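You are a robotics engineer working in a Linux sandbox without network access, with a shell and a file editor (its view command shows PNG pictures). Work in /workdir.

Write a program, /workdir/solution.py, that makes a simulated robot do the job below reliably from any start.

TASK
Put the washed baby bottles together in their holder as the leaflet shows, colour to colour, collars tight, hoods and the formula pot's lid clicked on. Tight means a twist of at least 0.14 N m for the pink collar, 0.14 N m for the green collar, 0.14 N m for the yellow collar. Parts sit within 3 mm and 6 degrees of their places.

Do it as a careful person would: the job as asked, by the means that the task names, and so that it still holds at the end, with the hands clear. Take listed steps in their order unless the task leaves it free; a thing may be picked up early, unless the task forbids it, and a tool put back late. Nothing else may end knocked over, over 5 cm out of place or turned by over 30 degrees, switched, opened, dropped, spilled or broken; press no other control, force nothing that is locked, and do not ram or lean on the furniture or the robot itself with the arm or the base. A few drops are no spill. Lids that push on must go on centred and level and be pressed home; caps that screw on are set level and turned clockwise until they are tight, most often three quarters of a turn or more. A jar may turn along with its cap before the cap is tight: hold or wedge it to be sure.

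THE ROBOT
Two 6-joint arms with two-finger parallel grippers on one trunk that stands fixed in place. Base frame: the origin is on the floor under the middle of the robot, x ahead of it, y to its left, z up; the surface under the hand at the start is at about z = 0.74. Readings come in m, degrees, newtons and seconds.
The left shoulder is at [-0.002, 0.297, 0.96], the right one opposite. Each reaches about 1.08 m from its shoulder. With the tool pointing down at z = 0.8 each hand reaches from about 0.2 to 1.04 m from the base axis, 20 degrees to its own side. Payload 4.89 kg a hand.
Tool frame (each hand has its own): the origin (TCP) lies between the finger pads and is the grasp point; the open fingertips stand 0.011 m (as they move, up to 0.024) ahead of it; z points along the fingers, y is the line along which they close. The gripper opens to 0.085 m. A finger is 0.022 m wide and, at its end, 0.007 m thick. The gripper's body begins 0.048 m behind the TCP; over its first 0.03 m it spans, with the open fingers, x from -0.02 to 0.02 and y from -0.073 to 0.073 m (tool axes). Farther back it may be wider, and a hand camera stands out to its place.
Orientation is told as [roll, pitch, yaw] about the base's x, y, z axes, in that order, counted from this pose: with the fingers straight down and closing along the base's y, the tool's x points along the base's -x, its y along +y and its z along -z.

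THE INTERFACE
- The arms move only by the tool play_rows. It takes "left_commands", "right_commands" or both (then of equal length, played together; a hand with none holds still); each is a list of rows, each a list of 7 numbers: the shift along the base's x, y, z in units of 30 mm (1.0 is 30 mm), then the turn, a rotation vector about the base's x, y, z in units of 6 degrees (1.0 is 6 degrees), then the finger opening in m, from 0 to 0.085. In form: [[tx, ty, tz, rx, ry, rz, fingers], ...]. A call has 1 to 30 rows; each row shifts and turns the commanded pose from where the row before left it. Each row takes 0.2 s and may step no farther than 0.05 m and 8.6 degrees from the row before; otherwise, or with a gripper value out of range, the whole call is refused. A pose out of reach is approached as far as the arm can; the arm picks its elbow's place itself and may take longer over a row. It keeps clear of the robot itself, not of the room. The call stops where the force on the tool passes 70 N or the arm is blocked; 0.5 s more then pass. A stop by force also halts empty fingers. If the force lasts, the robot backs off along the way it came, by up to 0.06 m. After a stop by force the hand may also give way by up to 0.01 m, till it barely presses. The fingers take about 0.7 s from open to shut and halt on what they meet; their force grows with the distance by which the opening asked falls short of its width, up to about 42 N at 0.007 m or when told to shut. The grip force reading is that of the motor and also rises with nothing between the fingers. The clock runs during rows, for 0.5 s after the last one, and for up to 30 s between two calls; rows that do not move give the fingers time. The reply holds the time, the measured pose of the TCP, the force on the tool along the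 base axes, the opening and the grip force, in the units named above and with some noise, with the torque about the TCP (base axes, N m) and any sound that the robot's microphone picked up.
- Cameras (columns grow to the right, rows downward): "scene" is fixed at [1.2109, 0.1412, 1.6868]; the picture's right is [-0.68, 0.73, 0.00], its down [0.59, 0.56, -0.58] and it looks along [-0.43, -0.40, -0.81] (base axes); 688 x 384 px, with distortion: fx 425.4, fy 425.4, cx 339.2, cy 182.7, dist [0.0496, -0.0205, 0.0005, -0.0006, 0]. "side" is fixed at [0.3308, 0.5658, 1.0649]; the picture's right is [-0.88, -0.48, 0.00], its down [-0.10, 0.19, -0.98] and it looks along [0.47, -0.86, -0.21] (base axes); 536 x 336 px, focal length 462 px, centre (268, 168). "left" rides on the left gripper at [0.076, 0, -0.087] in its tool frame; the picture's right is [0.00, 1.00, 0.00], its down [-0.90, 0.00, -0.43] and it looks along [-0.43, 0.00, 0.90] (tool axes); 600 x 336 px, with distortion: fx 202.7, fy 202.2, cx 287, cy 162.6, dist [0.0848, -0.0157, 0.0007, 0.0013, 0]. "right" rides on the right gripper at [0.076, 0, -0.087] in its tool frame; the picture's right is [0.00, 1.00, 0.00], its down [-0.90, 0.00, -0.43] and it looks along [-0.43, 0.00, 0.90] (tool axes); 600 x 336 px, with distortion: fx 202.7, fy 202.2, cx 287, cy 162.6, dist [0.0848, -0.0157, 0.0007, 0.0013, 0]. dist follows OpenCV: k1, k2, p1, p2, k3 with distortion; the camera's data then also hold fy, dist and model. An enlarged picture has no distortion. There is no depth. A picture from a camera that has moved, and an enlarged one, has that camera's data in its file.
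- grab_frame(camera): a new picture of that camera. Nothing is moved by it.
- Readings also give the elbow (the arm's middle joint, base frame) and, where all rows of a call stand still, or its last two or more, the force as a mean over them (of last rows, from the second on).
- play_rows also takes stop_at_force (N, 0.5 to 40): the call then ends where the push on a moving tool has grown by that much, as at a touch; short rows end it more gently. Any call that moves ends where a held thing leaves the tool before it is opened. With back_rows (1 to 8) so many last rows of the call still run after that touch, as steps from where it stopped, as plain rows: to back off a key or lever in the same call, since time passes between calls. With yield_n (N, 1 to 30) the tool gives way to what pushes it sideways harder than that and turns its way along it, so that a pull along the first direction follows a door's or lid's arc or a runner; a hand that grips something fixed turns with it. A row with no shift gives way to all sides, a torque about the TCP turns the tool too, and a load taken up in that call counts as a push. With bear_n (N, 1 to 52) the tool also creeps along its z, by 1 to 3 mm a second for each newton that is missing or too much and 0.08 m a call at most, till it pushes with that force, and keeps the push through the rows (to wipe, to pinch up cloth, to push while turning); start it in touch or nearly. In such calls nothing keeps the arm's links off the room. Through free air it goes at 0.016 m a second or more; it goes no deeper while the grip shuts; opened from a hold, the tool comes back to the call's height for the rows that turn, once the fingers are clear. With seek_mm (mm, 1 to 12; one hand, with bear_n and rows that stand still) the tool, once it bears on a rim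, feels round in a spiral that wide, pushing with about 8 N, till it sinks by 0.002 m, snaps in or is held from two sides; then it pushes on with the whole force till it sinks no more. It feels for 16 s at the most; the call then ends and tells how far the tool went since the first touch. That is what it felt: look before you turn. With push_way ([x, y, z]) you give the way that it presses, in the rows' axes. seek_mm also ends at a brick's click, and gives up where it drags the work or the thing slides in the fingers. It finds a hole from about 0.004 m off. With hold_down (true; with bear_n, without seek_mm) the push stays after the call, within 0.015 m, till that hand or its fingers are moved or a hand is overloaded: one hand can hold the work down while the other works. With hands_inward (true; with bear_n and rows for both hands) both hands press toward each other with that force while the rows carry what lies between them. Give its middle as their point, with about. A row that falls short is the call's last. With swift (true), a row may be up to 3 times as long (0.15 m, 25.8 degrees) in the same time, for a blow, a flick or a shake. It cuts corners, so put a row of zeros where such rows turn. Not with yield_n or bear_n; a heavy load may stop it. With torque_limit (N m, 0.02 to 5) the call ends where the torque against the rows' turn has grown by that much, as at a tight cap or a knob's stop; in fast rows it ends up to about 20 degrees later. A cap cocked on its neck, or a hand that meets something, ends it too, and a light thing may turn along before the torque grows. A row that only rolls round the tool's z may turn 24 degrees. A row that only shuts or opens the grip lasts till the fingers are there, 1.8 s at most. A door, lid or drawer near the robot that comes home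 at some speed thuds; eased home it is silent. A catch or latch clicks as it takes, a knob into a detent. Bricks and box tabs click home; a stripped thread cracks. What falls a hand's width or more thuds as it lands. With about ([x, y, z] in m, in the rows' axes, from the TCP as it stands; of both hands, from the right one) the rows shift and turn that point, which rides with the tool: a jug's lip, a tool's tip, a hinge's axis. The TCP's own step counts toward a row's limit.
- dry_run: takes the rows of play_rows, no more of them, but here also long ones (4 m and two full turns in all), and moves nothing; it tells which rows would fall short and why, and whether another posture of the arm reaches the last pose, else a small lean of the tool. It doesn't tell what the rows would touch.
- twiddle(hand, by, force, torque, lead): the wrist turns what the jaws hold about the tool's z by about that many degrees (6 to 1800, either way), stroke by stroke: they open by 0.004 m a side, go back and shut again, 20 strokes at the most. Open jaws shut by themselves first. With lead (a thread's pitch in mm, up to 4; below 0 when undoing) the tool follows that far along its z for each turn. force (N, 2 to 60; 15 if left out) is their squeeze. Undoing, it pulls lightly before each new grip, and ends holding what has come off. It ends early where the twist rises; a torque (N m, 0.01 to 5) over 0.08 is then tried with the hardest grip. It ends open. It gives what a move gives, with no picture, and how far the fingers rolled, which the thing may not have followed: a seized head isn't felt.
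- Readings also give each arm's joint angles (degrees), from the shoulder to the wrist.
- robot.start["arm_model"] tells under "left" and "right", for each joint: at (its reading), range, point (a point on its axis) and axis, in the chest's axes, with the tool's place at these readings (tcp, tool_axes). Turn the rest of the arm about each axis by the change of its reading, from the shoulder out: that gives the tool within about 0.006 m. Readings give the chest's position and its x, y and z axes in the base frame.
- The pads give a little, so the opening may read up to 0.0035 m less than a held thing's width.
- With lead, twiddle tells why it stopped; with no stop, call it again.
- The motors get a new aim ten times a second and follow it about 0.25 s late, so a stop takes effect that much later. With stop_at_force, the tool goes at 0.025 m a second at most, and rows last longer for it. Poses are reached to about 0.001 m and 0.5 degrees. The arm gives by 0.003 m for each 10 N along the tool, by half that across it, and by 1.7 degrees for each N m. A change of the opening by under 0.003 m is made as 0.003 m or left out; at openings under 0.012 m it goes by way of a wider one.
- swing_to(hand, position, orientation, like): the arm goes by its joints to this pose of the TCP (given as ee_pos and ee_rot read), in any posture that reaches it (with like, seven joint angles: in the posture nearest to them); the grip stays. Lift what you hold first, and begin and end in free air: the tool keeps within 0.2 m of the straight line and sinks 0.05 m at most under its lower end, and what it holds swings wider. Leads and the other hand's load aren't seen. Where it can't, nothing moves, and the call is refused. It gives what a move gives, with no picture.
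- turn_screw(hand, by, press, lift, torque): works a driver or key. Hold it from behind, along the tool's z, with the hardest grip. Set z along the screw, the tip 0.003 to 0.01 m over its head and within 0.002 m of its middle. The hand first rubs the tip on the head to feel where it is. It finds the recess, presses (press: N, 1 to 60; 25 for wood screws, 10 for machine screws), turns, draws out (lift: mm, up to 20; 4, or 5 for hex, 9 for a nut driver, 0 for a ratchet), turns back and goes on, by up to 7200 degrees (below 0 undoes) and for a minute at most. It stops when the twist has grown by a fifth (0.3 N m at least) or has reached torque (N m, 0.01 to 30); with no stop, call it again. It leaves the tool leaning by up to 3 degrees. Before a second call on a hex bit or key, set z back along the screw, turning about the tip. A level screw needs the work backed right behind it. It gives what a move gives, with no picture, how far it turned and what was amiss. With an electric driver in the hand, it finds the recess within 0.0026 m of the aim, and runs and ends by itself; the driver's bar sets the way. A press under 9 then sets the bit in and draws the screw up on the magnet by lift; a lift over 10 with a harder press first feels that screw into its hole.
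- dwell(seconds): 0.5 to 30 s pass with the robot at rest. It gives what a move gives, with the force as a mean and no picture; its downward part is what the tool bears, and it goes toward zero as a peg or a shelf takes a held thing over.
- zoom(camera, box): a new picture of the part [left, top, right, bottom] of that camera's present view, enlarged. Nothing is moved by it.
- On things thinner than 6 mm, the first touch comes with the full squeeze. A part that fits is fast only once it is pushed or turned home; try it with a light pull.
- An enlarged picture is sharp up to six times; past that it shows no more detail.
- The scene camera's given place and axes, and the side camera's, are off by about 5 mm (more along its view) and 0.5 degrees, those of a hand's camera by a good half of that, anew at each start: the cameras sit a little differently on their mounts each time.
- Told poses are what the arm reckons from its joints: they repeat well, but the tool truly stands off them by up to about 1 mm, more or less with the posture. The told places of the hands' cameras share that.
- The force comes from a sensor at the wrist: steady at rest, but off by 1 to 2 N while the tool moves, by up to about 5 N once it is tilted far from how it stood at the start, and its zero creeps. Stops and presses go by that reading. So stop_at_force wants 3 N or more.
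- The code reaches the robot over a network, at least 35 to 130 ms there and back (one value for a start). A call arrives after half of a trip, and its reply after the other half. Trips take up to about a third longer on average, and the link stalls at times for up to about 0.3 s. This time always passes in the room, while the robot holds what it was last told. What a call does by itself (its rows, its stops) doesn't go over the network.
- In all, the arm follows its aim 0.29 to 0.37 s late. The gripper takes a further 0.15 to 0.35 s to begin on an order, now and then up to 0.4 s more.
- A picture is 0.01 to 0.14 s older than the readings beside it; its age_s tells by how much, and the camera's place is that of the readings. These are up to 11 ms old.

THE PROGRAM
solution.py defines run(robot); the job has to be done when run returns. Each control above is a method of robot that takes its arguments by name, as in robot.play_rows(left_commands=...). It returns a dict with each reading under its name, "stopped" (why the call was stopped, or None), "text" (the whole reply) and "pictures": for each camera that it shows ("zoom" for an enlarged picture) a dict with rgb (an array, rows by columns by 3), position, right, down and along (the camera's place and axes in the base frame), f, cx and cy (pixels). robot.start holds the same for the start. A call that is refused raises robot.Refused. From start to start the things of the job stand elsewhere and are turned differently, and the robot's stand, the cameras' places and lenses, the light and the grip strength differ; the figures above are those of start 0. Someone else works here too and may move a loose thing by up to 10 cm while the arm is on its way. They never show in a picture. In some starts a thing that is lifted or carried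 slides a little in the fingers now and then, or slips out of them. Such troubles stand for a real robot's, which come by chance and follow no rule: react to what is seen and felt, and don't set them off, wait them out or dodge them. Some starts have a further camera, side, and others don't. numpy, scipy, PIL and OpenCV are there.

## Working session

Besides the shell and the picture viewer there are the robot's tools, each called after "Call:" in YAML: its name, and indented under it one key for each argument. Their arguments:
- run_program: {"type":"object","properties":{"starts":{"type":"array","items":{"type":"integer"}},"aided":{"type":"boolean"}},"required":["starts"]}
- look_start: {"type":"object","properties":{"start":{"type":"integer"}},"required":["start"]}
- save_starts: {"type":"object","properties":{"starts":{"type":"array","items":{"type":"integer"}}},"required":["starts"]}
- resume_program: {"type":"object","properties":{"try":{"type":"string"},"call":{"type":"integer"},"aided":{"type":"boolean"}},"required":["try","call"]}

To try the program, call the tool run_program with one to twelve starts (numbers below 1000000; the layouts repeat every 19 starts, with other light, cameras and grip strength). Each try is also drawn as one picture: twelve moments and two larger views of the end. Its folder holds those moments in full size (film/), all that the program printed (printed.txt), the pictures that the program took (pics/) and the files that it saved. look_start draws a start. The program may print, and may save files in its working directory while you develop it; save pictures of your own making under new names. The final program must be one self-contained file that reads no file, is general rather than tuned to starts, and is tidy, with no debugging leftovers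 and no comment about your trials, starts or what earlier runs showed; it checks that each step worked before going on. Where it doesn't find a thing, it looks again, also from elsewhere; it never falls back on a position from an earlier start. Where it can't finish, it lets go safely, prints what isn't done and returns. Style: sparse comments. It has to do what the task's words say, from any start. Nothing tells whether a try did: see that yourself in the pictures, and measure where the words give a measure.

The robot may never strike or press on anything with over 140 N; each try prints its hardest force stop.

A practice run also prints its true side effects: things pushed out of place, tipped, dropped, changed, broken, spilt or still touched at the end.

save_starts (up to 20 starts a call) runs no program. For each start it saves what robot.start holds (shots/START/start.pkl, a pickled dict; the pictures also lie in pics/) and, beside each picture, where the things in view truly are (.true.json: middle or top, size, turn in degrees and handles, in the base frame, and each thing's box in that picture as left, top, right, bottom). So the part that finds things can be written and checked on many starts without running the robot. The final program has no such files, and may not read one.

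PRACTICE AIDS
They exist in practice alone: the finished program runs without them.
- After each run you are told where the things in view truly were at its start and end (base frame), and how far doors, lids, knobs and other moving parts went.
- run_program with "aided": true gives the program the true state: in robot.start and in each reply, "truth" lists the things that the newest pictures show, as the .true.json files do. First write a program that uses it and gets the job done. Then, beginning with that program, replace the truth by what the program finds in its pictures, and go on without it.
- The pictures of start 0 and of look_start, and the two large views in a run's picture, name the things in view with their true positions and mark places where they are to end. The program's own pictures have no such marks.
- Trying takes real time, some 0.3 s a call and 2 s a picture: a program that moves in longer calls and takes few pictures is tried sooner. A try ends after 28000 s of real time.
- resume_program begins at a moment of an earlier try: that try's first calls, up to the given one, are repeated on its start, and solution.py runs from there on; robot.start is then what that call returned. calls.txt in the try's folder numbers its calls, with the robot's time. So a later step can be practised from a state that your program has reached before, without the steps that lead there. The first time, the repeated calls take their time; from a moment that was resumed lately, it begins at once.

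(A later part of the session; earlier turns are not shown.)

```bash
cd /workdir; for s in 1 4 5 6 9 13; do echo "== $s"; grep -A8 "take right teat" runs/029_start$s/log.txt | grep "width\|lowered\|flange\|TROUBLE\|!" | cut -c1-100 | awk '{printf "%s | ", $0} /flange|TROUBLE/{print ""}' | sed 's/[0-9]*\/v[0-9]* *//g'; echo; done
```

```text
== 1
! stopped in row 1 (right hand): the held thing left the tool; the commanded pose is now  | TROUBLE teat pink the part slipped out of the fingers | 
width 0.0236 3.1 | lowered 0.008273 [-0.400 -0.200 0.500] | flange -0.001109 [-0.100 -0.200 0.800] | 
width 0.0236 3.9 | lowered 0.006902 [-0.600 0.200 0.400] | flange -0.001309 [-0.200 0.400 1.5] | 
width 0.0232 3.4 | lowered 0.008145 [-0.100 -0.400 1.1] | flange -0.001209 [-0.700 -0.100 2.4] | 

== 4
! stopped in row 1 (right hand): the held thing left the tool; the commanded pose is now  | TROUBLE teat pink the part slipped out of the fingers | 
! stopped in row 1 (right hand): the held thing left the tool; the commanded pose is now  | TROUBLE teat pink the part slipped out of the fingers | 
width 0.0237 3.8 | lowered 0.006167 [0.300 0.400 0.500] | flange -0.001409 [0.000 0.300 2.4] | 
width 0.0231 4.2 | lowered 0.00739 [0.300 -0.100 -0.600] | flange -0.001409 [0.500 0.900 1.8] | 
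! stopped in row 1 (right hand): the held thing left the tool; the commanded pose is now  | TROUBLE teat yellow the part slipped out of the fingers | 
width 0.0224 12.9 | ! stopped in row 3 (right hand): the held thing left the tool; the commanded pose is now  | TROUBLE teat yellow the part slipped out of the fingers | 
width 0.0231 3.8 | TROUBLE teat yellow the part slipped out of the fingers | 
width 0.0231 3.9 | lowered 0.006503 [-0.500 1 -0.200] | flange -0.001209 [0.700 -0.900 2.7] | 

== 5
width 0.0232 4 | lowered 0.006541 [-0.100 -0.600 0.100] | flange -0.001309 [-0.300 0.500 1] | 
width 0.0229 0 | lowered -0.001709 [0.000 0.100 0.100] | flange -0.002509 [-0.200 -0.100 -0.300] | 
width 0.0236 4 | lowered 0.005837 [0.200 -0.500 1.8] | flange -0.001309 [-0.200 -0.100 0.600] | 
width 0.0236 3.3 | lowered 0.005967 [-0.500 0.000 0.100] | flange -0.001309 [0.300 0.500 2.2] | 

== 6
width 0.0237 3.6 | lowered 0.00764 [-0.200 0.900 -0.200] | flange -0.001209 [-0.300 0.400 2.7] | 
width 0.0237 3.2 | lowered 0.008784 [0.100 -0.100 0.300] | flange -0.001309 [-0.500 -0.200 1.6] | 
width 0.024 3.3 | lowered 0.007275 [-0.600 0.100 1.1] | flange -0.001409 [-0.400 0.600 1.7] | 

== 9
width 0.0237 3.6 | lowered 0.006536 [-0.200 0.000 1.3] | flange -0.001609 [-0.200 -0.300 0.300] | 
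width 0.0237 3.3 | lowered 0.00752 [0.200 -0.800 -1.2] | flange -0.001776 [-0.300 -0.800 0.700] | 
width 0.0239 2.7 | lowered 0.00679 [-0.900 -0.100 0.100] | flange -0.001976 [0.700 0.200 2] | 

== 13
! stopped in row 1 (right hand): the held thing left the tool; the commanded pose is now  | TROUBLE teat pink the part slipped out of the fingers | 
width 0.0235 3.7 | lowered 0.00792 [1.5 0.500 0.200] | flange 0.0002912 [-1.1 -0.500 1.1] | 
width 0.0216 6.6 | lowered 0.005891 [0.400 -0.500 0.700] | flange -0.0004761 [0.000 0.900 2.1] | 
width 0.0224 5.4 | ! stopped in row 1 (right hand): the held thing left the tool; the commanded pose is now  | TROUBLE teat yellow the part slipped out of the fingers | 
width 0.0232 4 | lowered 0.008031 [0.000 0.000 0.800] | flange -0.0002088 [-0.900 -0.200 2.8] | 
```

```bash
cd /workdir; grep -v "  track\|  width" runs/030_start2/log.txt | cut -c1-170 | sed -n '1,95p'
```

```text
9/v3 holder [0.759 -0.205] 0.8474 0.993 [0.000 -0.002 0.001] [-0.001 -0.006 0.012]
23/v10 take right bottle pink [0.757 -0.504 0.795] 0.871 err [1.3, -1.5, -0.0] tilt 0/0 open 0.07 slant 15 True
31/v11   in hand 0.7598 0.9675 [0.664 -0.601 -0.223] prior err [0.4, -0.7, -0.1] tilt 0/0 fit err [1.1, -1.3, -0.3] tilt 0/0
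33/v11   lowered 0.0001539 [-0.600 -0.100 0.400]
37/v12 take right bottle green [0.514 0.110 0.795] 0.8931 err [0.9, -1.0, -0.0] tilt 0/0 open 0.07 slant 0 True
46/v13   in hand 0.7647 0.974 [0.294 -0.043 -0.953] prior err [0.8, -1.7, 0.4] tilt 0/1 fit err [1.1, -1.7, -0.5] tilt 0/1
48/v13   lowered 5.453e-05 [-0.300 0.000 0.500]
52/v14 take right bottle yellow [0.629 -0.042 0.795] 0.6296 err [1.1, -0.5, -0.0] tilt 0/0 open 0.07 slant 0 True
61/v15   in hand 0.8512 0.8995 [0.244 0.208 -0.609] prior err [0.9, -1.3, 0.5] tilt 0/1 fit err [1.2, -1.1, -0.1] tilt 0/1
63/v15   lowered 9.903e-05 [-0.500 0.300 1.5]
67/v16 take right tube blue [0.620 0.067 0.752] 0.812 err [2.0, -0.6, 0.7] tilt 80/80 open 0.054 slant 50 True
76/v17   in hand 0.8039 0.8797 [1.15 -0.890 -1.93] prior err [1.2, 0.2, 1.4] tilt 0/1 fit err [2.3, -0.7, -0.6] tilt 2/1
80/v17   lowered 0.006331 [0.000 0.500 1.8]
87/v17   tap 0.0002636 tube
89/v18   confirm tube 0.75 [-0.466 0.098] err [1.0, -1.0, 0.5] tilt 0/0
91/v19 take right tube blue [0.568 -0.107 0.752] 0.9341 err [-0.1, 0.5, 0.7] tilt 80/80 open 0.054 slant 55 True
100/v20   in hand 0.8523 0.8645 [0.896 -0.103 -1.46] prior err [-0.1, 0.1, 1.6] tilt 0/1 fit err [0.8, -0.0, 0.2] tilt 1/1
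102/v20   lowered 0.006935 [0.100 -0.100 1.6]
109/v20   tap 0.0004636 tube
111/v21   confirm tube 0.7255 [-0.803 0.287] err [0.6, -0.1, 0.5] tilt 0/0
113/v22 take right tube blue [0.923 0.020 0.752] 0.8229 err [1.4, -0.3, 0.7] tilt 80/80 open 0.018 slant 0 False
116/v22 TROUBLE yellow ('tube',) the fingers did not close on the part
122/v24   confirm tube 0.8684 [0.198 0.441] err [2.2, -0.4, 0.5] tilt 0/0
122/v24   confirm tube 0.8791 [-0.408 -0.476] err [0.6, -0.1, 0.5] tilt 0/0
124/v25 take right tube blue [0.926 0.021 0.752] 0.89 err [1.6, -0.7, 0.7] tilt 80/81 open 0.018 slant 0 False
130/v25 TROUBLE yellow ('tube',) the fingers did not close on the part
136/v27   confirm tube 0.875 [0.047 0.018] err [2.3, -0.6, 0.5] tilt 0/0
136/v27   confirm tube 0.8901 [0.174 0.134] err [0.8, -0.2, 0.5] tilt 0/0
138/v28 take right tube blue [0.926 0.022 0.752] 0.9115 err [1.5, -0.2, 0.7] tilt 80/81 open 0.018 slant 0 False
142/v28 TROUBLE yellow ('tube',) the fingers did not close on the part
148/v30   confirm tube 0.8684 [0.009 -0.033] err [2.4, -0.6, 0.5] tilt 0/0
148/v30   confirm tube 0.9 [0.017 -0.063] err [0.9, -0.2, 0.5] tilt 0/0
150/v31 take right tube blue [0.926 0.023 0.752] 0.8523 err [0.7, -0.4, 0.7] tilt 80/81 open 0.018 slant 0 False
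159/v32   in hand 0.9252 0.8774 [0.580 0.150 -1.6] prior err [-0.1, -0.5, 1.5] tilt 80/80 fit err [0.5, -0.3, -0.1] tilt 80/80
161/v32   set down [0.580 -0.100 0.752] -0.0002026
165/v33 take right tube blue [0.580 -0.099 0.752] 0.806 err [1.4, 0.3, 0.7] tilt 80/81 open 0.054 slant 40 True
174/v34   in hand 0.8108 0.8128 [0.134 -0.292 -0.576] prior err [-0.0, 0.1, -0.6] tilt 0/1 fit err [0.1, -0.2, -1.2] tilt 1/1
179/v34   lowered 0.008078 [0.100 -0.100 1.7]
186/v34   tap 0.0001636 tube
188/v35   confirm tube 0.5769 [0.412 0.707] err [1.1, -1.3, 0.5] tilt 0/0
190/v36 take right teat amber [0.594 -0.247 0.759] 0.9119 err [0.9, -0.3, -0.0] tilt 0/0 open 0.053 slant 0 True
199/v37   confirm tube 0.8286 [0.092 -0.687] err [1.5, -0.9, 0.5] tilt 0/0
199/v37   in hand 0.48 0.8274 [-0.136 0.056 -0.186] prior err [1.2, -0.7, -0.8] tilt 1/1 fit err [1.0, -0.7, -1.0] tilt 1/1
202/v37   lowered 0.007706 [0.300 0.000 0.000]
204/v37   flange -0.0004088 [0.200 -0.100 2.6]
207/v38   confirm teat 0.8478 [-0.008 1.82] err [0.5, -0.2, 0.0] tilt 0/0
209/v39 take right teat amber [0.648 -0.187 0.759] 0.9135 err [0.9, -0.5, 0.0] tilt 0/0 open 0.053 slant 0 True
215/v40   confirm tube 0.8095 [0.512 -0.541] err [1.1, -0.5, 0.5] tilt 0/0
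215/v40   in hand 0.5 0.8297 [-0.262 0.475 -0.916] prior err [0.6, -1.2, -1.2] tilt 0/2 fit err [0.4, -0.7, -2.1] tilt 0/2
220/v40   lowered 0.006576 [-0.100 0.200 0.100]
222/v40   flange -0.0006088 [0.600 -0.100 2.5]
225/v41   confirm teat 0.8913 [-0.890 1.91] err [1.2, 0.3, 0.0] tilt 0/0
227/v42 take right teat amber [0.662 -0.458 0.759] 0.8974 err [1.8, -0.8, -0.0] tilt 0/0 open 0.053 slant -5 True
236/v43   confirm tube 0.5185 [-0.592 0.281] err [0.7, -1.3, 0.5] tilt 0/0
236/v43   in hand 0.413 0.8307 [0.048 0.059 0.341] prior err [-0.4, 0.6, -1.4] tilt 0/4 fit err [-0.4, 0.6, -1.0] tilt 0/4
241/v43   lowered 0.008765 [-0.400 -0.300 1.1]
243/v43   flange 0.005524 [0.300 0.200 -0.600]
246/v43 TROUBLE yellow ('teat',) the part does not go into its place
248/v43    ! stopped in row 7 (right hand): the held thing left the tool; the commanded pose is now the measured one heard: thud
248/v43 TROUBLE in recovery the part slipped out of the fingers
249/v43    ! None heard: thud, thud
254/v45   confirm teat 0 [0.000 0.000] err [-72.7, 9.8, 128.0] tilt 0/110
254/v45   confirm tube 0.8772 [-1.18 1.15] err [2.1, 0.2, 0.5] tilt 0/0
254/v45   confirm teat 0 [0.000 0.000] err [-60.8, 57.4, 128.0] tilt 0/110
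254/v45   confirm tube 0.9 [-0.775 -0.575] err [1.3, -0.1, 0.5] tilt 0/0
254/v45   confirm tube 0.7222 [-0.726 0.764] err [0.8, 0.9, 0.5] tilt 0/0
256/v46 TROUBLE pink ('teat',) there is no way to take the part
262/v48   confirm tube 0.8673 [-0.036 0.001] err [2.0, 0.1, 0.5] tilt 0/0
262/v48   confirm tube 0.8889 [-0.045 -0.012] err [1.1, -0.1, 0.5] tilt 0/0
262/v48   confirm tube 0.6889 [-0.046 0.031] err [0.7, 0.9, 0.5] tilt 0/0
266/v50 take right teat amber [0.818 -0.095 0.759] 0.6433 err [-15.1, -1.9, 9.0] tilt 0/110 open 0.053 slant 10 True
275/v51   confirm tube 0.6111 [0.648 -0.144] err [1.5, -0.3, 0.5] tilt 0/0
275/v51   in hand 0.1875 0.5966 [-0.071 -0.014 0.263] prior err [-16.2, 0.2, 8.1] tilt 0/110 fit err [-16.3, 0.2, 8.4] tilt 0/110
280/v51   lowered 0.009309 [0.100 -0.100 0.600]
281/v51    ! None heard: thud
282/v51   flange -0.002354 [-0.200 0.100 0.200]
285/v52   confirm teat 0 [0.000 0.000] err [-60.7, 136.8, 128.0] tilt 0/110
285/v52 TROUBLE pink ('teat',) the part did not stay in its place
291/v54   confirm teat 0 [0.000 0.000] err [-138.3, -55.0, 128.0] tilt 0/110
291/v54   confirm tube 0.8362 [-0.552 0.294] err [2.2, 0.3, 0.5] tilt 0/0
291/v54   confirm tube 0.8889 [0.032 0.029] err [1.3, -0.1, 0.5] tilt 0/0
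291/v54   confirm tube 0.7222 [-0.063 0.010] err [0.7, 0.9, 0.5] tilt 0/0
293/v55 TROUBLE pink ('teat',) the part is hemmed in
299/v57   confirm tube 0.8609 [-0.063 -0.071] err [2.1, 0.1, 0.5] tilt 0/0
299/v57   confirm tube 0.8889 [-0.041 0.022] err [1.2, -0.2, 0.5] tilt 0/0
299/v57   confirm tube 0.6813 [0.026 -0.011] err [0.8, 0.8, 0.5] tilt 0/0
301/v58 take right hood green [0.864 -0.120 0.763] 0.9166 err [1.1, -0.8, 0.0] tilt 0/0 open 0.068 slant 0 False
310/v59   in hand 0.8261 0.9958 [-0.499 0.740 0.233] prior err [1.5, -0.8, 0.1] tilt 0/1 fit err [1.0, -0.1, 0.3] tilt 0/1
312/v59   set down [0.620 -0.080 0.763] 0.0003941
316/v60 take right collar pink [0.454 -0.083 0.750] 0.8015 err [1.1, -0.0, 0.0] tilt 0/0 open 0.068 slant 0 False
322/v61   in hand 0.9851 0.8271 [-0.480 0.464 1.04] prior err [0.9, -0.0, 0.2] tilt 0/0 fit err [0.4, 0.4, 1.2] tilt 0/0
324/v61   set down [0.500 -0.040 0.750] 0.0009941
328/v62 take right collar pink [0.500 -0.040 0.750] 0.8542 err [1.4, -0.2, 0.0] tilt 0/0 open 0.068 slant 0 False
337/v63   in hand 1 0.825 [-0.627 0.549 1.15] prior err [0.6, 0.2, -0.8] tilt 0/1 fit err [-0.0, 0.7, 0.3] tilt 0/1
339/v63   set down [0.500 -0.040 0.750] 0.001112
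```

View /workdir/runs/030_start2/film.png

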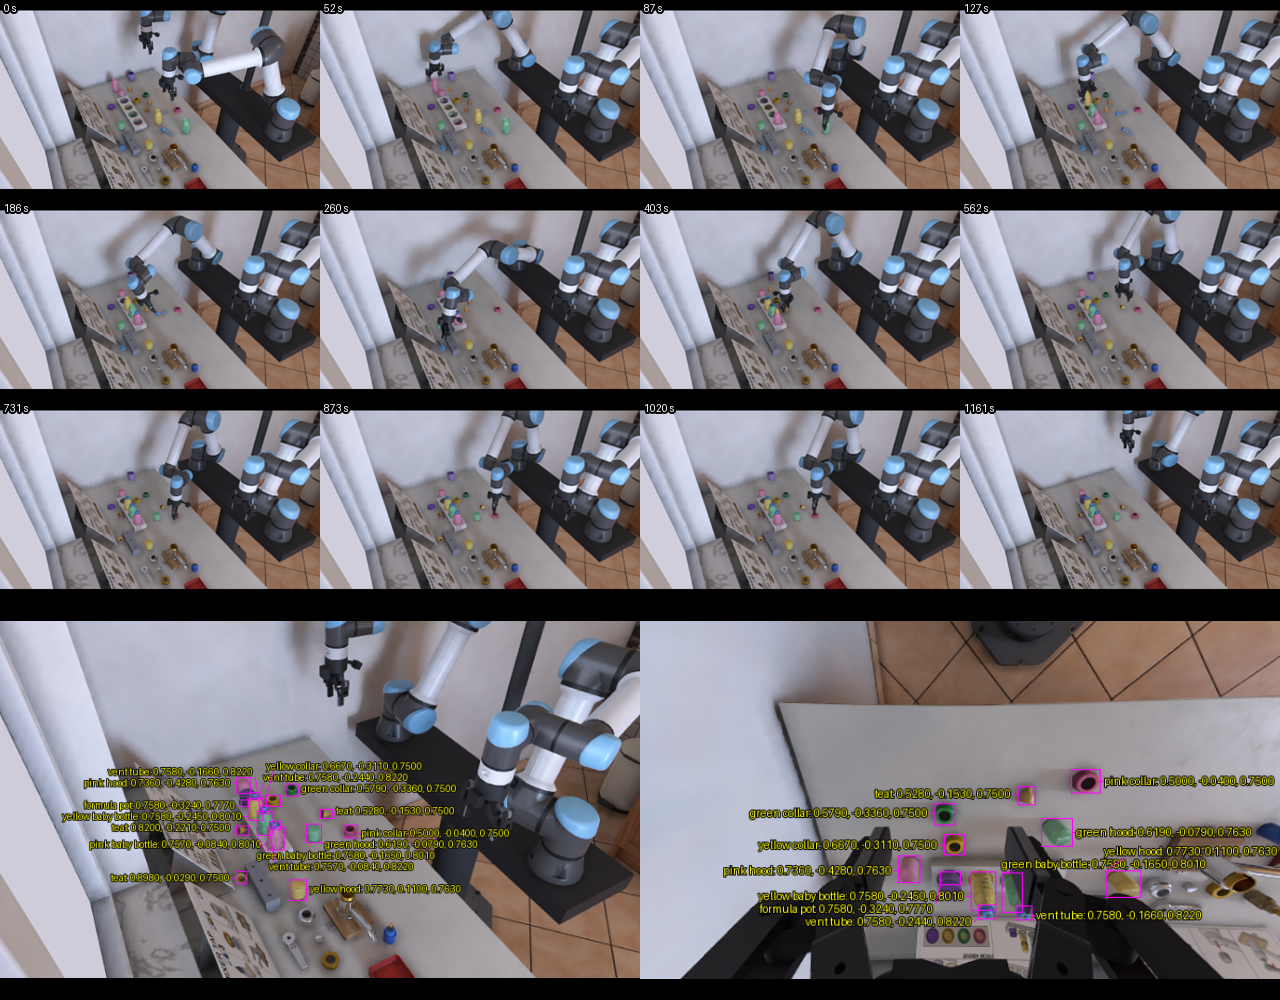

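```bash
cd /workdir; for s in 11 16; do echo "== $s"; grep -v "  track\|confirm" runs/030_start$s/log.txt | grep -B3 "TROUBLE" | cut -c1-190 | head -48; done
```

```text
== 11
23/v10 take right bottle pink [0.749 -0.469 0.795] 0.8978 err [-1.5, 1.1, -0.0] tilt 0/0 open 0.07 slant 20 False
29/v10   width 0.0497 32.9
31/v10    ! stopped in row 16 (right hand): the held thing left the tool; the commanded pose is now the measured one heard: thud
31/v10 TROUBLE pink ('bottle',) the part slipped out of the fingers
--
125/v22   tap -0.001536 tube
129/v24 take right tube blue [0.879 0.155 0.752] 0.843 err [-3.8, 0.0, 0.7] tilt 80/80 open 0.018 slant 0 False
135/v24    ! stopped in row 1 (right hand): the held thing left the tool; the commanded pose is now the measured one
135/v24 TROUBLE green ('tube',) the part slipped out of the fingers
--
178/v32   tap -0.001536 tube
186/v35 take right tube blue [0.879 0.151 0.752] 0.8764 err [-4.0, -0.1, 0.7] tilt 80/81 open 0.018 slant 0 False
192/v35   width 0 26.6
195/v36 TROUBLE yellow ('tube',) the part is not in the fingers
207/v40 take right tube blue [0.882 0.151 0.752] 0.9036 err [-4.1, 0.5, 0.7] tilt 80/81 open 0.018 slant 0 False
212/v40   width 0 24.9
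215/v41 TROUBLE yellow ('tube',) the part is not in the fingers
227/v45 take right tube blue [0.881 0.151 0.752] 0.8725 err [-4.5, 0.7, 0.7] tilt 80/81 open 0.018 slant 0 False
233/v45   width 0 27
236/v46 TROUBLE yellow ('tube',) the part is not in the fingers
--
251/v49   width 0.0032 27.6
254/v50   in hand 0.8601 0.8432 [1.42 2.17 -2.43] prior err [-0.2, 0.1, 2.0] tilt 80/81 fit err [1.2, 2.3, -0.4] tilt 82/81
256/v50   set down [0.660 -0.200 0.752] -0.002222
269/v55 TROUBLE yellow ('tube',) the part cannot be located
285/v62 TROUBLE yellow ('tube',) the part cannot be located
303/v69 TROUBLE yellow ('tube',) the part cannot be located
== 16
232/v35   flange -0.001309 [-0.600 -0.100 1.6]
237/v37 take right teat amber [0.735 -0.452 0.759] 0.8716 err [-0.8, 0.9, 0.0] tilt 0/0 open 0.053 slant 0 True
243/v37   width 0.0195 0
243/v37 TROUBLE yellow ('teat',) the fingers did not close on the part
--
522/v56 take right hood yellow [0.483 -0.251 0.763] 0.727 err [-0.1, 1.0, 0.0] tilt 0/0 open 0.068 slant 0 True
528/v56   width 0.0477 25.8
530/v56    ! stopped in row 10 (right hand): the held thing left the tool; the commanded pose is now the measured one heard: thud
530/v56 TROUBLE yellow ('hood',) the part slipped out of the fingers
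--
546/v60   width 0.0474 25.4
549/v61   in hand 0.314 0.8546 [-0.002 0.052 6.25] prior err [2.2, 1.8, -8.7] tilt 0/29 fit err [2.2, 1.8, -2.5] tilt 0/29
551/v61   lowered 0.01973 [-0.300 0.600 1.2]
552/v61 TROUBLE yellow ('hood',) the part does not go into its place
```

```bash
cd /workdir; for s in 10 3 7; do echo "== $s"; grep -v "  track\|confirm" runs/030_start$s/log.txt | grep -B2 "TROUBLE" | cut -c1-170 | head -42; done
```

```text
== 10
84/v17   lowered 0.008686 [-0.200 0.100 1.4]
91/v17   tap -0.0005364 tube
109/v23 TROUBLE green ('tube',) the part cannot be located
132/v30 TROUBLE green ('tube',) the part cannot be located
--
170/v36   lowered 0.008142 [0.500 -0.200 2.1]
177/v36   tap -0.0003364 tube
194/v42 TROUBLE yellow ('tube',) the part cannot be located
216/v49 TROUBLE yellow ('tube',) the part cannot be located
238/v56 TROUBLE yellow ('tube',) the part cannot be located
260/v63 TROUBLE yellow ('tube',) the part cannot be located
282/v70 TROUBLE yellow ('tube',) the part cannot be located
304/v77 TROUBLE yellow ('tube',) the part cannot be located
326/v84 TROUBLE yellow ('tube',) the part cannot be located
--
370/v91   lowered 0.009332 [-0.600 -0.100 0.900]
372/v91   flange 0.006191 [0.400 0.600 -0.500]
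375/v91 TROUBLE green ('teat',) the part does not go into its place
--
402/v96   lowered 0.008712 [-0.200 -0.300 0.900]
404/v96   flange 0.007591 [-0.400 0.100 1.2]
407/v96 TROUBLE green ('teat',) the part does not go into its place
409/v96    ! stopped in row 6 (right hand): the force on the tool passed its limit at 75 N (the readings are from after the stop); the commanded pose is now the measured 
409/v96 TROUBLE in recovery the right arm did not get there: stopped in row 6 (right hand): the force on the tool passed its limit at 75 N (the readings are from after th
410/v96    ! None heard: thud, thud, thud
412/v97 TROUBLE in recovery the part is not in the fingers
435/v104 TROUBLE green ('tube',) the part cannot be located
== 3
204/v32 take right teat amber [0.852 -0.152 0.759] 0.7863 err [0.7, 1.4, 0.0] tilt 0/0 open 0.053 slant 0 True
210/v32    ! stopped in row 1 (right hand): the held thing left the tool; the commanded pose is now the measured one
210/v32 TROUBLE green ('teat',) the part slipped out of the fingers
--
251/v39   lowered 0.009589 [-0.100 0.100 0.700]
253/v39   flange 0.005746 [0.600 -0.200 1]
256/v39 TROUBLE yellow ('teat',) the part does not go into its place
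258/v39    ! stopped in row 5 (right hand): the held thing left the tool; the commanded pose is now the measured one
258/v39 TROUBLE in recovery the part slipped out of the fingers
292/v55 TROUBLE yellow ('tube',) the part is nowhere to be seen
326/v71 TROUBLE yellow ('tube',) the part is nowhere to be seen
360/v87 TROUBLE yellow ('tube',) the part is nowhere to be seen
394/v103 TROUBLE yellow ('tube',) the part is nowhere to be seen
428/v119 TROUBLE yellow ('tube',) the part is nowhere to be seen
== 7
169/v28   lowered 0.007965 [0.400 0.300 1.7]
176/v28   tap -0.0007446 tube
178/v29 TROUBLE yellow ('tube',) there is no way to take the part
180/v29    ! None right hand out of reach, approached as far as the arm can: row 4 (row 4: joint 3 at its end (1 is at the shoul
184/v31 TROUBLE yellow ('tube',) there is no way to take the part
186/v31    ! None right hand out of reach, approached as far as the arm can: row 4 (row 4: joint 3 at its end (1 is at the shoul
190/v33 TROUBLE yellow ('tube',) there is no way to take the part
192/v33    ! None right hand out of reach, approached as far as the arm can: row 4 (row 4: joint 3 at its end (1 is at the shoul
196/v35 TROUBLE yellow ('tube',) there is no way to take the part
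198/v35    ! None right hand out of reach, approached as far as the arm can: row 5 (row 5: joint 3 at its end (1 is at the shoul
202/v37 TROUBLE yellow ('tube',) there is no way to take the part
204/v37    ! None right hand out of reach, approached as far as the arm can: row 4 (row 4: joint 3 at its end (1 is at the shoul
208/v39 TROUBLE yellow ('tube',) there is no way to take the part
210/v39    ! None right hand out of reach, approached as far as the arm can: row 4 (row 4: joint 3 at its end (1 is at the shoul
214/v41 TROUBLE yellow ('tube',) there is no way to take the part
--
597/v54   lowered 0.01323 [0.400 -0.200 -0.800]
598/v54   seek 0.002132 [-0.866 1.9] 
601/v54 TROUBLE green ('collar',) a pose is out of reach
```

```bash
cd /workdir; cat src/b.py
```

```text
# ---------------------------------------------------------------- seeing

CHROMA = np.array([[0.866, -0.866, 0], [0.5, 0.5, -1]], np.float32)
# Hue, its spread and the least saturation, once the table is taken as white.
COLOURS = {'pink': (1, 36, 0.14), 'amber': (66, 22, 0.27), 'yellow': (78, 20, 0.27), 'green': (171, 42, 0.14),
           'blue': (242, 20, 0.25), 'purple': (286, 22, 0.2)}
# Collars are deeper in colour than this, the other parts of their colour paler.
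DEEP = {'pink': 0.335, 'green': 0.35, 'yellow': 0.515, 'amber': 0.52}


class View:
    def __init__(self, picture, mount=np.eye(4), white=None):
        rgb = np.asarray(picture['rgb'], np.float32)
        self.size = np.array(rgb.shape[1::-1])
        u, _, v = np.linalg.svd(np.array([picture['right'], picture['down'], picture['along']], float).T)
        self.told = pose(picture['position'], u @ v)
        self.focal = np.array([picture['f'], picture.get('fy', picture['f'])], float)
        self.centre = np.array([picture['cx'], picture['cy']], float)
        self.lens = np.array(picture.get('dist', np.zeros(5)), float)
        self.open = np.ones(rgb.shape[:2], np.uint8)
        self.remount(mount)
        self.white = self.table_colour(rgb) if white is None else white
        self.image = rgb / self.white.astype(np.float32)
        self.chroma = self.image @ CHROMA.T

    def table_colour(self, rgb):
        x, y = np.meshgrid(np.arange(0.45, 0.8, 0.006), np.arange(-0.55, 0.2, 0.006))
        points = np.c_[x.ravel(), y.ravel(), np.full(x.size, TABLE)]
        pixels = np.stack([self.sample(rgb[..., k], points) for k in range(3)], -1)
        pixels = pixels[pixels.min(1) > 0] if pixels.any() else rgb.reshape(-1, 3) + 1
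        pixels = pixels[pixels.mean(1) >= 0.6 * np.percentile(pixels.mean(1), 80)]
        white = np.median(pixels, 0)
        for _ in range(3):
            off = norm((pixels / white) @ CHROMA.T)
            white = np.median(pixels[off <= np.percentile(off, 70)], 0)
        return white

    def remount(self, mount):
        T = self.told @ mount
        self.eye, self.axes = T[:3, 3], T[:3, :3]

    def project(self, points):
        c = (points - self.eye) @ self.axes
        x, y = (np.clip(c[..., k] / np.maximum(c[..., 2], 1e-3), -2.2, 2.2) for k in (0, 1))
        k1, k2, p1, p2 = self.lens[:4]
        r = np.minimum(x * x + y * y, 3.2)
        radial = 1 + k1 * r + k2 * r * r
        return np.stack([x * radial + 2 * p1 * x * y + p2 * (r + 2 * x * x),
                         y * radial + p1 * (r + 2 * y * y) + 2 * p2 * x * y], -1) * self.focal + self.centre

    def onto(self, pixel, height):
        flat = cv2.undistortPoints(((pixel - self.centre) / self.focal).reshape(1, 1, 2), np.eye(3), self.lens)
        ray = self.axes @ np.append(flat.ravel(), 1)
        return self.eye + ray * (height - self.eye[2]) / min(ray[2], -1e-3)

    def sample(self, image, points):
        uv = self.project(points)
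        return map_coordinates(image, [uv[..., 1], uv[..., 0]], order=1, cval=0)

    def pixel(self, point):
        return norm(point - self.eye) / self.focal[0]

    def cover(self, centres, radii):
        """Marks what the given spheres hide."""
        ring = np.array([[np.cos(a), np.sin(a), 0] for a in np.arange(12) * np.pi / 6]) @ self.axes.T
        for centre, radius in zip(centres, radii):
            if (centre - self.eye) @ self.axes[:, 2] > 1.5 * radius:
                cv2.fillConvexPoly(self.open, self.project(centre + radius * ring).astype(np.int32), 0)

    def without(self, parts):
        """The same view, blind where these parts are."""
        view = copy(self)
        view.open = self.open * (1 - self.silhouette(parts))
        return view

    def silhouette(self, parts):
        mask = np.zeros_like(self.open)
        for part in parts:
            mask |= paint(project_circles(self, part), self.size)
        return cv2.dilate(mask, np.ones((5, 5)))

    def tint(self, colour):
        hue = np.radians(COLOURS[colour][0])
        return self.chroma @ np.float32([np.cos(hue), np.sin(hue)]), self.chroma @ np.float32([-np.sin(hue), np.cos(hue)])

    def segment(self):
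        chroma = cv2.GaussianBlur(self.chroma, (0, 0), 0.7)
        hue, strength = np.degrees(np.arctan2(chroma[..., 1], chroma[..., 0])), norm(chroma)
        self.saturation = strength / (cv2.GaussianBlur(self.image.max(-1), (0, 0), 0.7) + 0.02)
        self.masks = {}
        for colour, (middle, spread, least) in COLOURS.items():
            mask = (np.abs((hue - middle + 180) % 360 - 180) < spread) & (self.saturation > least) & (strength > 0.06)
            self.masks[colour] = cv2.morphologyEx(mask.astype(np.uint8) * self.open, cv2.MORPH_CLOSE, np.ones((3, 3)))
        self.unexplained = self.open.copy()

    def filling(self, part):
        """The share of the part's silhouette that shows its colour."""
        self.segment()
        inside = paint(project_circles(self, part), self.size) * self.open
        return (inside * self.masks[part.colour]).sum() / (inside.sum() + 1)

    def hide(self, T, half, colours=COLOURS):
        """Behind a block nothing can be told, except where one of the colours shows in front of it."""
        corners = apply(T, half * np.array([(x, y, z) for x in (-1, 1) for y in (-1, 0, 1) for z in (0, 1)]))
        if ((corners - self.eye) @ self.axes[:, 2]).min() > 0.02:
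            block = cv2.fillConvexPoly(np.zeros_like(self.open), cv2.convexHull(self.project(corners).astype(np.int32)), 1)
            self.unexplained[block > sum(self.masks[colour] for colour in colours)] = 0

    def explain(self, parts):
        self.unexplained[self.silhouette(parts) > 0] = 0


def project_circles(view, part):
    a = np.arange(24) * np.pi / 12
    r, z = part.profile().T[:, :, None]
    return view.project(apply(part.frame, np.stack([r * np.cos(a), r * np.sin(a), z + 0 * a], -1)))


def paint(circles, size):
    mask = np.zeros(size[::-1], np.uint8)
    circles = (circles * 8).astype(np.int32)
    for a, b in zip(circles[:-1], circles[1:]):
        cv2.fillConvexPoly(mask, cv2.convexHull(np.r_[a, b]), 1, shift=3)
    return mask


def window(image, low, high, stride):
    out = np.zeros((high - low)[::-1] * stride, np.float32)
    low, high = low * stride, high * stride
    a, b = np.maximum(low, 0), np.minimum(high, image.shape[::-1])
    if (b > a).all():
        out[a[1] - low[1]:b[1] - low[1], a[0] - low[0]:b[0] - low[0]] = image[a[1]:b[1], a[0]:b[0]]
    return np.ascontiguousarray(out[::stride, ::stride])


def match(view, part, search=2):
    """Slides the part's silhouette over its colour: the best score, the share in sight, the part moved there."""
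    circles = project_circles(view, part)
    if (circles.max((0, 1)) < 0).any() or (circles.min((0, 1)) > view.size).any() or np.ptp(circles, axis=(0, 1)).max() > 400:
        return 0.0, 0.0, part
    stride = max(1, int(np.ptp(circles, axis=(0, 1)).min() / 18), search // 8)
    circles, search, cell = circles / stride, -(-search // stride), stride * view.pixel(part.middle)
    band = int(max(2, 0.005 / cell))
    low, high = circles.min((0, 1)).astype(int) - band - 1, circles.max((0, 1)).astype(int) + band + 2
    inner = paint(circles - low, high - low).astype(np.float32)
    outer = cv2.dilate(inner, cv2.getStructuringElement(cv2.MORPH_ELLIPSE, (2 * band + 1,) * 2)) - inner
    if part.kind in ('collar', 'bottle'):
        bore = circles[-1 if (view.eye - part.middle) @ part.axis > 0 else 0] - low
        cv2.fillConvexPoly(inner, np.round(bore.mean(0) + 0.75 * (bore - bore.mean(0))).astype(np.int32), 0)
    known = window(view.unexplained, low - search, high + search, stride)
    colour = window(view.masks[part.colour], low - search, high + search, stride) * known
    filled, seen, spilt, around = (cv2.matchTemplate(image, template, cv2.TM_CCORR)
                                   for template in (inner, outer) for image in (colour, known))
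    share = np.abs(seen) / max(inner.sum(), 1)
    score = filled / (seen + 1) - spilt / (around + 1)
    row, column = np.unravel_index(np.argmax(score * np.sqrt(share)), score.shape)
    shift, best = np.array([column, row]) - search, float(score[row, column])
    inside = inner * colour[row:row + inner.shape[0], column:column + inner.shape[1]] > 0
    if part.colour in DEEP and inside.any():
        deeper = np.median(window(view.saturation, low + shift, high + shift, stride)[inside]) - DEEP[part.colour]
        best -= np.clip(5 * (-deeper if part.kind == 'collar' else deeper), 0, 0.3)
    moved = view.onto(view.project(part.middle) + shift * stride, part.middle[2])
    return best, float(share[row, column]), part.copy(moved - part.middle)


def outline(view, part):
    """Points on the part's outer silhouette, with their outward normals."""
    eye = (view.eye - part.foot) @ part.frame[:3, :3]
    profile = np.r_[[[0, part.hidden]], part.profile(), [[0, part.length]]]
    step = np.diff(profile, axis=0)
    normal = np.c_[step[:, 1], -step[:, 0]] / norm(step)[:, None]
    bearing = np.arctan2(eye[1], eye[0])
    facing = (profile[:-1, 0] * normal[:, 0] - normal[:, 1] * (eye[2] - profile[:-1, 1])) / \
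        (normal[:, 0] * norm(eye[:2]) + 1e-12)
    half = np.arccos(np.clip(facing, -1, 1))
    points, normals = [], []
    for k, (r, z) in enumerate(profile[:-1]):
        if abs(facing[k]) < 1:
            n = int(norm(step[k]) / 0.0015) + 1
            side = profile[k] + np.outer((np.arange(n) + 0.5) / n, step[k])
            for a in (bearing - half[k], bearing + half[k]):
                spread = np.array([[np.cos(a), np.sin(a), 0], [0, 0, 1]])
                points.append(side @ spread)
                normals.append(np.tile(normal[k] @ spread, (n, 1)))
        if k > (part.hidden > 0) and step[k - 1, 0] * step[k, 1] > step[k - 1, 1] * step[k, 0]:
            a = np.linspace(-np.pi, np.pi, int(r * 4000), endpoint=False)
            a = a[(np.abs(a) < half[k]) != (np.abs(a) < half[k - 1])] + bearing
            radial = np.c_[np.cos(a), np.sin(a), 0 * a]
            rim = r * radial + z * UP
            across = np.cross(np.cross(UP, radial), rim - eye)
            out, up = normal[k] + normal[k - 1]
            across *= np.sign((across * (out * radial + up * UP)).sum(1))[:, None]
            points.append(rim)
            normals.append(across / (norm(across)[:, None] + 1e-12))
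    points, normals = apply(part.frame, np.concatenate(points)), np.concatenate(normals) @ part.frame[:3, :3].T
    free = (1 - paint(project_circles(view, part), view.size)) * view.open
    beside = view.sample(free, points + max(0.0012, 1.8 * view.pixel(part.middle)) * normals) > 0
    return points[beside], normals[beside]


def edges(view, part, reach):
    """Outline points, their normals, how far out the colour really ends there, and how many were tried."""
    points, normals = outline(view, part)
    step, flank = max(0.6 * view.pixel(part.middle), 0.0002), 3
    n = int(reach / step) + flank + 2
    t = np.arange(-n, n + 1) * step
    lines = points[:, None] + normals[:, None] * t[:, None]
    along, across = (view.sample(image, lines) for image in view.tint(part.colour))
    along = np.maximum(along, 0)
    drop = (along[:, :-2] - along[:, 2:])[:, flank - 1:len(t) - flank - 1]
    first = np.argmax(drop * np.exp(-0.5 * (t[flank:-flank] / reach) ** 2), 1)
    row = np.arange(len(points))
    ramp = along[row[:, None], first[:, None] + np.arange(2 * flank + 1)]
    inside, outside = ramp[:, :1], ramp[:, -1:]
    level = np.clip((ramp - outside) / np.maximum(inside - outside, 1e-3), 0.25, 0.75) * 2 - 0.5
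    offsets = t[first] + (level.sum(1) - 0.5) * step
    good = (inside[:, 0] > 0.1) & (outside[:, 0] < 0.45 * inside[:, 0])
    good &= np.abs(across[row, first]) < 0.6 * inside[:, 0]
    good &= view.sample(view.open, lines[row, first + 2 * flank]) > 0
    return points[good], normals[good], offsets[good], len(points)


def robust_step(J, offsets, scale, so_far, sigma):
    """Least squares that shrugs off strays and keeps the summed steps within about sigma."""
    J, x = J * sigma / scale, np.zeros(len(sigma))
    for _ in range(8):
        weight = 1 / (1 + (J @ x - offsets / scale) ** 2)
        x = np.linalg.solve((J.T * weight) @ J + np.eye(len(x)), (J.T * weight) @ offsets / scale - so_far / sigma)
    return x * sigma


def fit(views, part, sigma, axes=np.eye(3), pivot=0.0, reaches=(0.006, 0.004, 0.002, 0.0012)):
    """Lays the part's outline on its edges, by shifts and turns along axes. Gives it and the share that fits."""
    part, sigma, total = part.copy(), np.append(np.maximum(sigma, 1e-6), 5e-5), np.zeros(7)
    for reach in reaches:
        found = [edges(view, part, reach) for view in views]
        points, normals, offsets = (np.concatenate([f[k] for f in found]) for k in range(3))
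        if len(points) < 12:
            return part, 0.0
        centre = part.at(pivot)
        J = np.c_[normals @ axes, np.cross(points - centre, normals) @ axes, np.ones(len(points))]
        x = robust_step(J, offsets, reach / 4, total, sigma)
        total[:6] += x[:6]
        axis = turn(axes @ x[3:6]) @ part.axis
        part.move(centre + axes @ x[:3] - pivot * axis, axis)
    near = max(0.0006, 0.5 * views[0].pixel(part.middle))
    return part, (np.abs(J @ x - offsets) < near).sum() / sum(f[3] for f in found)


def fit_resting(views, part, reaches=(0.008, 0.005, 0.003, 0.002, 0.0012)):
    pivot = 0.0815 if part.kind == 'tube' else part.length / 2
    if abs(part.axis[2]) > 0.9:
        return fit(views, part, [0.01, 0.01, 0, 0, 0, 0], pivot=pivot, reaches=reaches)
    return fit(views, part, [0.01, 0.01, 0, 0, 0, 0.3], rot(2, part.heading), pivot, reaches)


def rings(holder):
    return [Part('ring', colour, apply(holder, np.array([[0, y, HOLDER[2]]]))[0]) for colour, y in WELLS.items()]


CELL = 0.0025
GRID = np.stack(np.meshgrid(np.arange(0.3, 1.15, CELL), np.arange(-0.75, 0.5, CELL), [TABLE], indexing='ij'), -1)[:, :, 0]
RADII = np.hypot(*np.mgrid[-17:18, -17:18]) * CELL


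def contrast(layer, on, beside):
    return cv2.filter2D(layer, -1, (on / on.sum() - beside / beside.sum()).astype(np.float32))


def best_row(maps, places, widest):
    """The pose at which marks at these places along y show best in their maps, and how well (0 to 1)."""
    best = (None, -1.0)
    for yaw in np.radians(np.arange(-widest, widest + 1, 1.5)):
        score = np.mean([np.roll(layer, (round(d * np.sin(yaw) / CELL), round(-d * np.cos(yaw) / CELL)), (0, 1))
                         for layer, d in zip(maps, places)], 0)
        i = np.unravel_index(np.argmax(score), score.shape)
        if score[i] > best[1]:
            best = (pose(GRID[i], rot(2, yaw)), score[i])
    return best


def spot_holder(views):
    on, beside = np.abs(RADII - 0.029) < 0.003, np.abs(np.abs(RADII - 0.029) - 0.009) < 0.003
    maps = []
    for colour in WELLS:
        tints = (view.tint(colour) for view in views)
        layers = [view.sample(np.clip((along - np.abs(across)) / 0.12, 0, 1), GRID + UP * HOLDER[2])
                  for view, (along, across) in zip(views, tints)]
        maps.append(np.max([contrast(layer, on, beside) for layer in layers], 0))
    return best_row(maps, WELLS.values(), 40)


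def spot_rack(views):
    """Finds the tube rack by its three dark holes."""
    total, count = 0, 1
    for view in views:
        grey, seen = (view.sample(image, GRID + UP * RACK[2]) for image in (view.image.max(-1), view.open))
        seen = cv2.erode(seen, np.ones((11, 11)))
        spot = contrast(np.clip(1 - grey / 0.6, 0, 1), RADII < 0.003, np.abs(RADII - 0.01) < 0.003)
        total, count = total + seen * spot, count + seen
    return best_row([total / count] * 3, RACK_HOLES, 90)


def spot_leaflet(views, room, y0, y1):
    """How far behind the holder a leaflet stands: where the views agree best on its print."""
    y, up = np.meshgrid(np.arange(y0 + 0.02, y1 - 0.02, 0.004), np.arange(0.03, 0.28, 0.004))
    face = np.c_[up.ravel() * np.sin(LEAFLET_LEAN), y.ravel(), up.ravel() * np.cos(LEAFLET_LEAN)]
    points = apply(room, face + LEAFLET_FEET[:, None, None] * [1, 0, 0])
    prints = []
    for view in views:
        fine, coarse = (cv2.GaussianBlur(view.image[..., 1], (0, 0), blur) for blur in (1, 6))
        prints.append(view.sample(np.clip(fine - coarse, -0.1, 0.1) * cv2.erode(view.open, np.ones((15, 15))), points))
    return LEAFLET_FEET[np.argmax((np.sum(prints, 0) ** 2 - np.sum(np.square(prints), 0)).sum(1))]


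def fit_holder(views, holder, mount, calibrate=False):
    """The holder's pose from its rings, the camera's mount if asked, and the share of the rings that fits."""
    sigma = np.r_[0.02, 0.02, 0.1, np.repeat([0.003, 0.005] if calibrate else [1e-7, 1e-7], 3), 0.0003]
    total = np.zeros(10)
    for reach in (0.008, 0.006, 0.004, 0.002, 0.0015, 0.0012):
        J, offsets, tried = [], [], 1
        for view in views:
            for ring in rings(holder):
                points, normals, offset, count = edges(view, ring, reach)
                J.append(np.c_[normals[:, :2], np.cross(points - holder[:3, 3], normals)[:, 2], -normals @ view.axes,
                               -np.cross(points - view.eye, normals) @ view.axes, np.ones(len(points))])
                offsets.append(offset)
                tried += count
        J, offsets = np.concatenate(J), np.concatenate(offsets)
        if len(J) < 30:
            return holder, mount, 0.0
        x = robust_step(J, offsets, reach / 4, total, sigma)
        total[:9] += x[:9]
        holder = pose(holder[:3, 3] + [x[0], x[1], 0], rot(2, x[2]) @ holder[:3, :3])
        mount = mount @ pose(x[3:6], turn(x[6:9]))
        for view in views:
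            view.remount(mount)
    return holder, mount, (np.abs(J @ x - offsets) < 0.0007).sum() / tried
```

```bash
cd /workdir; cat > t34.py <<'E'
import re,glob,sys,numpy as np
for run in sys.argv[1:]:
  rows=[]
  for f in sorted(glob.glob(f'runs/{run}_*/log.txt')):
    kind=None;tube=fit=low=None
    for l in open(f):
        w=l.split()
        if w[1]=='take': kind=w[3]; tube=fit=low=None
        if kind!='teat': continue
        if w[1:3]==['confirm','tube']: tube=np.array(eval(re.search(r'err (\[.*?\])',l)[1]))
        if w[1:3]==['in','hand']:
            m=re.search(r'prior err (\[.*?\]) tilt (\d+)/(\d+) fit err (\[.*?\])',l)
            if m: pr,fit,tl=np.array(eval(m[1])),np.array(eval(m[4])),m[3]
        if w[1]=='lowered': low=float(w[2])
        if w[1]=='flange' and tube is not None and fit is not None:
            d=(fit-tube)[:2]; rows.append((np.hypot(*d),f.split('/')[1][4:],d.round(1),(pr-tube)[:2].round(1),tl,round(low*1000,1),'FAIL' if float(w[2])>0.0035 else ''))
  for r in sorted(rows,key=lambda r:r[0]): print('%.1f'%r[0],*r[1:])
  print()
E
python t34.py 029 030
```

```text
0.3 start4 [ 0.  -0.3] [ 0.1 -0.3] 2 6.5 
0.4 start13 [0.1 0.4] [-0.1  0.4] 1 8.0 
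0.9 start1 [-0.5  0.7] [-0.8  0.6] 1 8.3 
1.0 start1 [-1.   0.2] [-1.1  0. ] 5 8.1 
1.1 start5 [0.9 0.7] [0.9 0.4] 1 6.0 
1.2 start9 [ 0.2 -1.2] [ 0.1 -1.2] 3 7.5 
1.2 start5 [0.7 1. ] [0.4 0.9] 2 6.5 
1.4 start6 [-0.1  1.4] [-0.2  1.3] 1 7.6 
1.5 start6 [0.6 1.4] [0.6 1.4] 2 7.3 
1.6 start9 [-0.7 -1.4] [-0.8 -1.4] 4 6.8 
1.7 start4 [ 1.1 -1.3] [ 1.  -1.4] 2 6.2 
1.7 start13 [-0.3 -1.7] [-0.4 -1.8] 1 7.9 
1.8 start1 [-1.2  1.3] [-1.2  1.4] 3 6.9 
1.8 start6 [0.2 1.8] [-0.2  1.8] 2 8.8 
1.9 start9 [0.  1.9] [0.1 1.4] 2 6.5 
2.0 start5 [0.8 1.8] [0.6 1.7] 1 5.8 
2.1 start4 [-2.1  0. ] [-2.1  0.1] 2 7.4 
2.4 start13 [ 1.1 -2.1] [ 1.1 -1.9] 2 5.9 
80.1 start5 [  1.9 -80.1] [  1.9 -80.1] 0 -1.7 

0.4 start7 [-0.4 -0.1] [-0.6 -0.2] 2 9.8 
0.5 start2 [-0.5  0.2] [-0.3  0.2] 1 7.7 
0.6 start7 [-0.6 -0.1] [-0.7 -0.2] 2 8.7 
0.6 start0 [ 0.5 -0.4] [ 0.2 -0.6] 1 9.9 
0.7 start2 [-0.7 -0.2] [-0.5 -0.7] 2 6.6 
0.8 start8 [-0.8  0. ] [-0.8  0. ] 2 8.5 
0.9 start15 [-0.3  0.8] [-0.8  0.5] 1 7.7 FAIL
0.9 start17 [-0.9 -0.1] [-0.9 -0.2] 2 10.0 
0.9 start10 [ 0.5 -0.8] [ 0.4 -0.8] 2 9.3 FAIL
1.1 start10 [ 0.4 -1. ] [-0.1 -1.3] 1 8.2 
1.3 start3 [-1.2 -0.4] [-1.1 -0.5] 3 9.0 
1.3 start10 [ 1.2 -0.5] [ 1.1 -0.5] 3 8.7 FAIL
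1.3 start16 [1.3 0.1] [ 0.8 -0.1] 0 5.9 
1.3 start11 [-1.2  0.6] [-1.1  0.6] 3 7.9 
1.4 start18 [1.4 0.1] [ 1.3 -0.1] 2 9.5 
1.4 start16 [-1.1  0.9] [-1.   0.9] 1 9.4 
1.5 start16 [-1.4  0.5] [-1.1  0.4] 1 7.6 
1.6 start12 [ 1.6 -0.3] [ 1.4 -0.4] 3 9.0 
1.7 start0 [-1.7  0.3] [-1.4 -0.1] 1 9.4 
1.7 start8 [-1.6 -0.7] [-1.6 -0.7] 1 8.7 
1.7 start17 [-0.9 -1.5] [-0.7 -1.5] 3 9.1 
1.8 start15 [-1.4  1.2] [-1.4  1.2] 2 8.5 FAIL
1.9 start11 [1.9 0.3] [1.7 0.2] 0 7.0 
2.0 start0 [0.8 1.8] [0.6 1.7] 1 8.8 FAIL
2.0 start3 [-1.7 -1. ] [-1.5 -1.5] 3 9.6 FAIL
2.1 start10 [-1.9 -0.8] [-1.9 -0.9] 1 8.7 
2.1 start12 [-1.8 -1.1] [-1.6 -1.4] 2 8.8 
2.2 start12 [2.1 0.5] [1.7 0.3] 1 7.5 
2.2 start2 [-1.1  1.9] [-1.1  1.9] 4 8.8 FAIL
2.2 start3 [-2.2 -0.1] [-2.  -0.3] 4 8.8 
2.2 start18 [1.8 1.3] [1.8 1.3] 1 8.3 
2.2 start8 [-2.2 -0.3] [-2.1 -0.4] 4 9.4 
2.6 start18 [2.4 1.1] [2.4 0.7] 1 6.4 
2.8 start0 [-2.8 -0.1] [-2.5 -0.4] 3 9.4 FAIL
2.8 start17 [ 0.3 -2.8] [ 0.1 -2.7] 4 8.7 
2.9 start0 [-2.3 -1.8] [-2.4 -1.8] 1 7.4 
3.1 start0 [-2.9  1. ] [-2.7  0.8] 2 9.2 FAIL
3.1 start0 [-2.9  1.1] [-2.9  0.9] 3 8.8 FAIL
3.1 start12 [ 3.1 -0.2] [ 2.6 -0.4] 2 7.4 FAIL
3.1 start0 [-2.7 -1.6] [-2.7 -1.6] 3 8.9 FAIL
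3.4 start12 [-2.8 -2. ] [-2.9 -2. ] 2 8.5 FAIL
3.5 start10 [-3.5 -0.3] [-3.5 -0.3] 2 7.7 
17.8 start2 [-17.8   0.5] [-17.7   0.5] 110 9.3 
```

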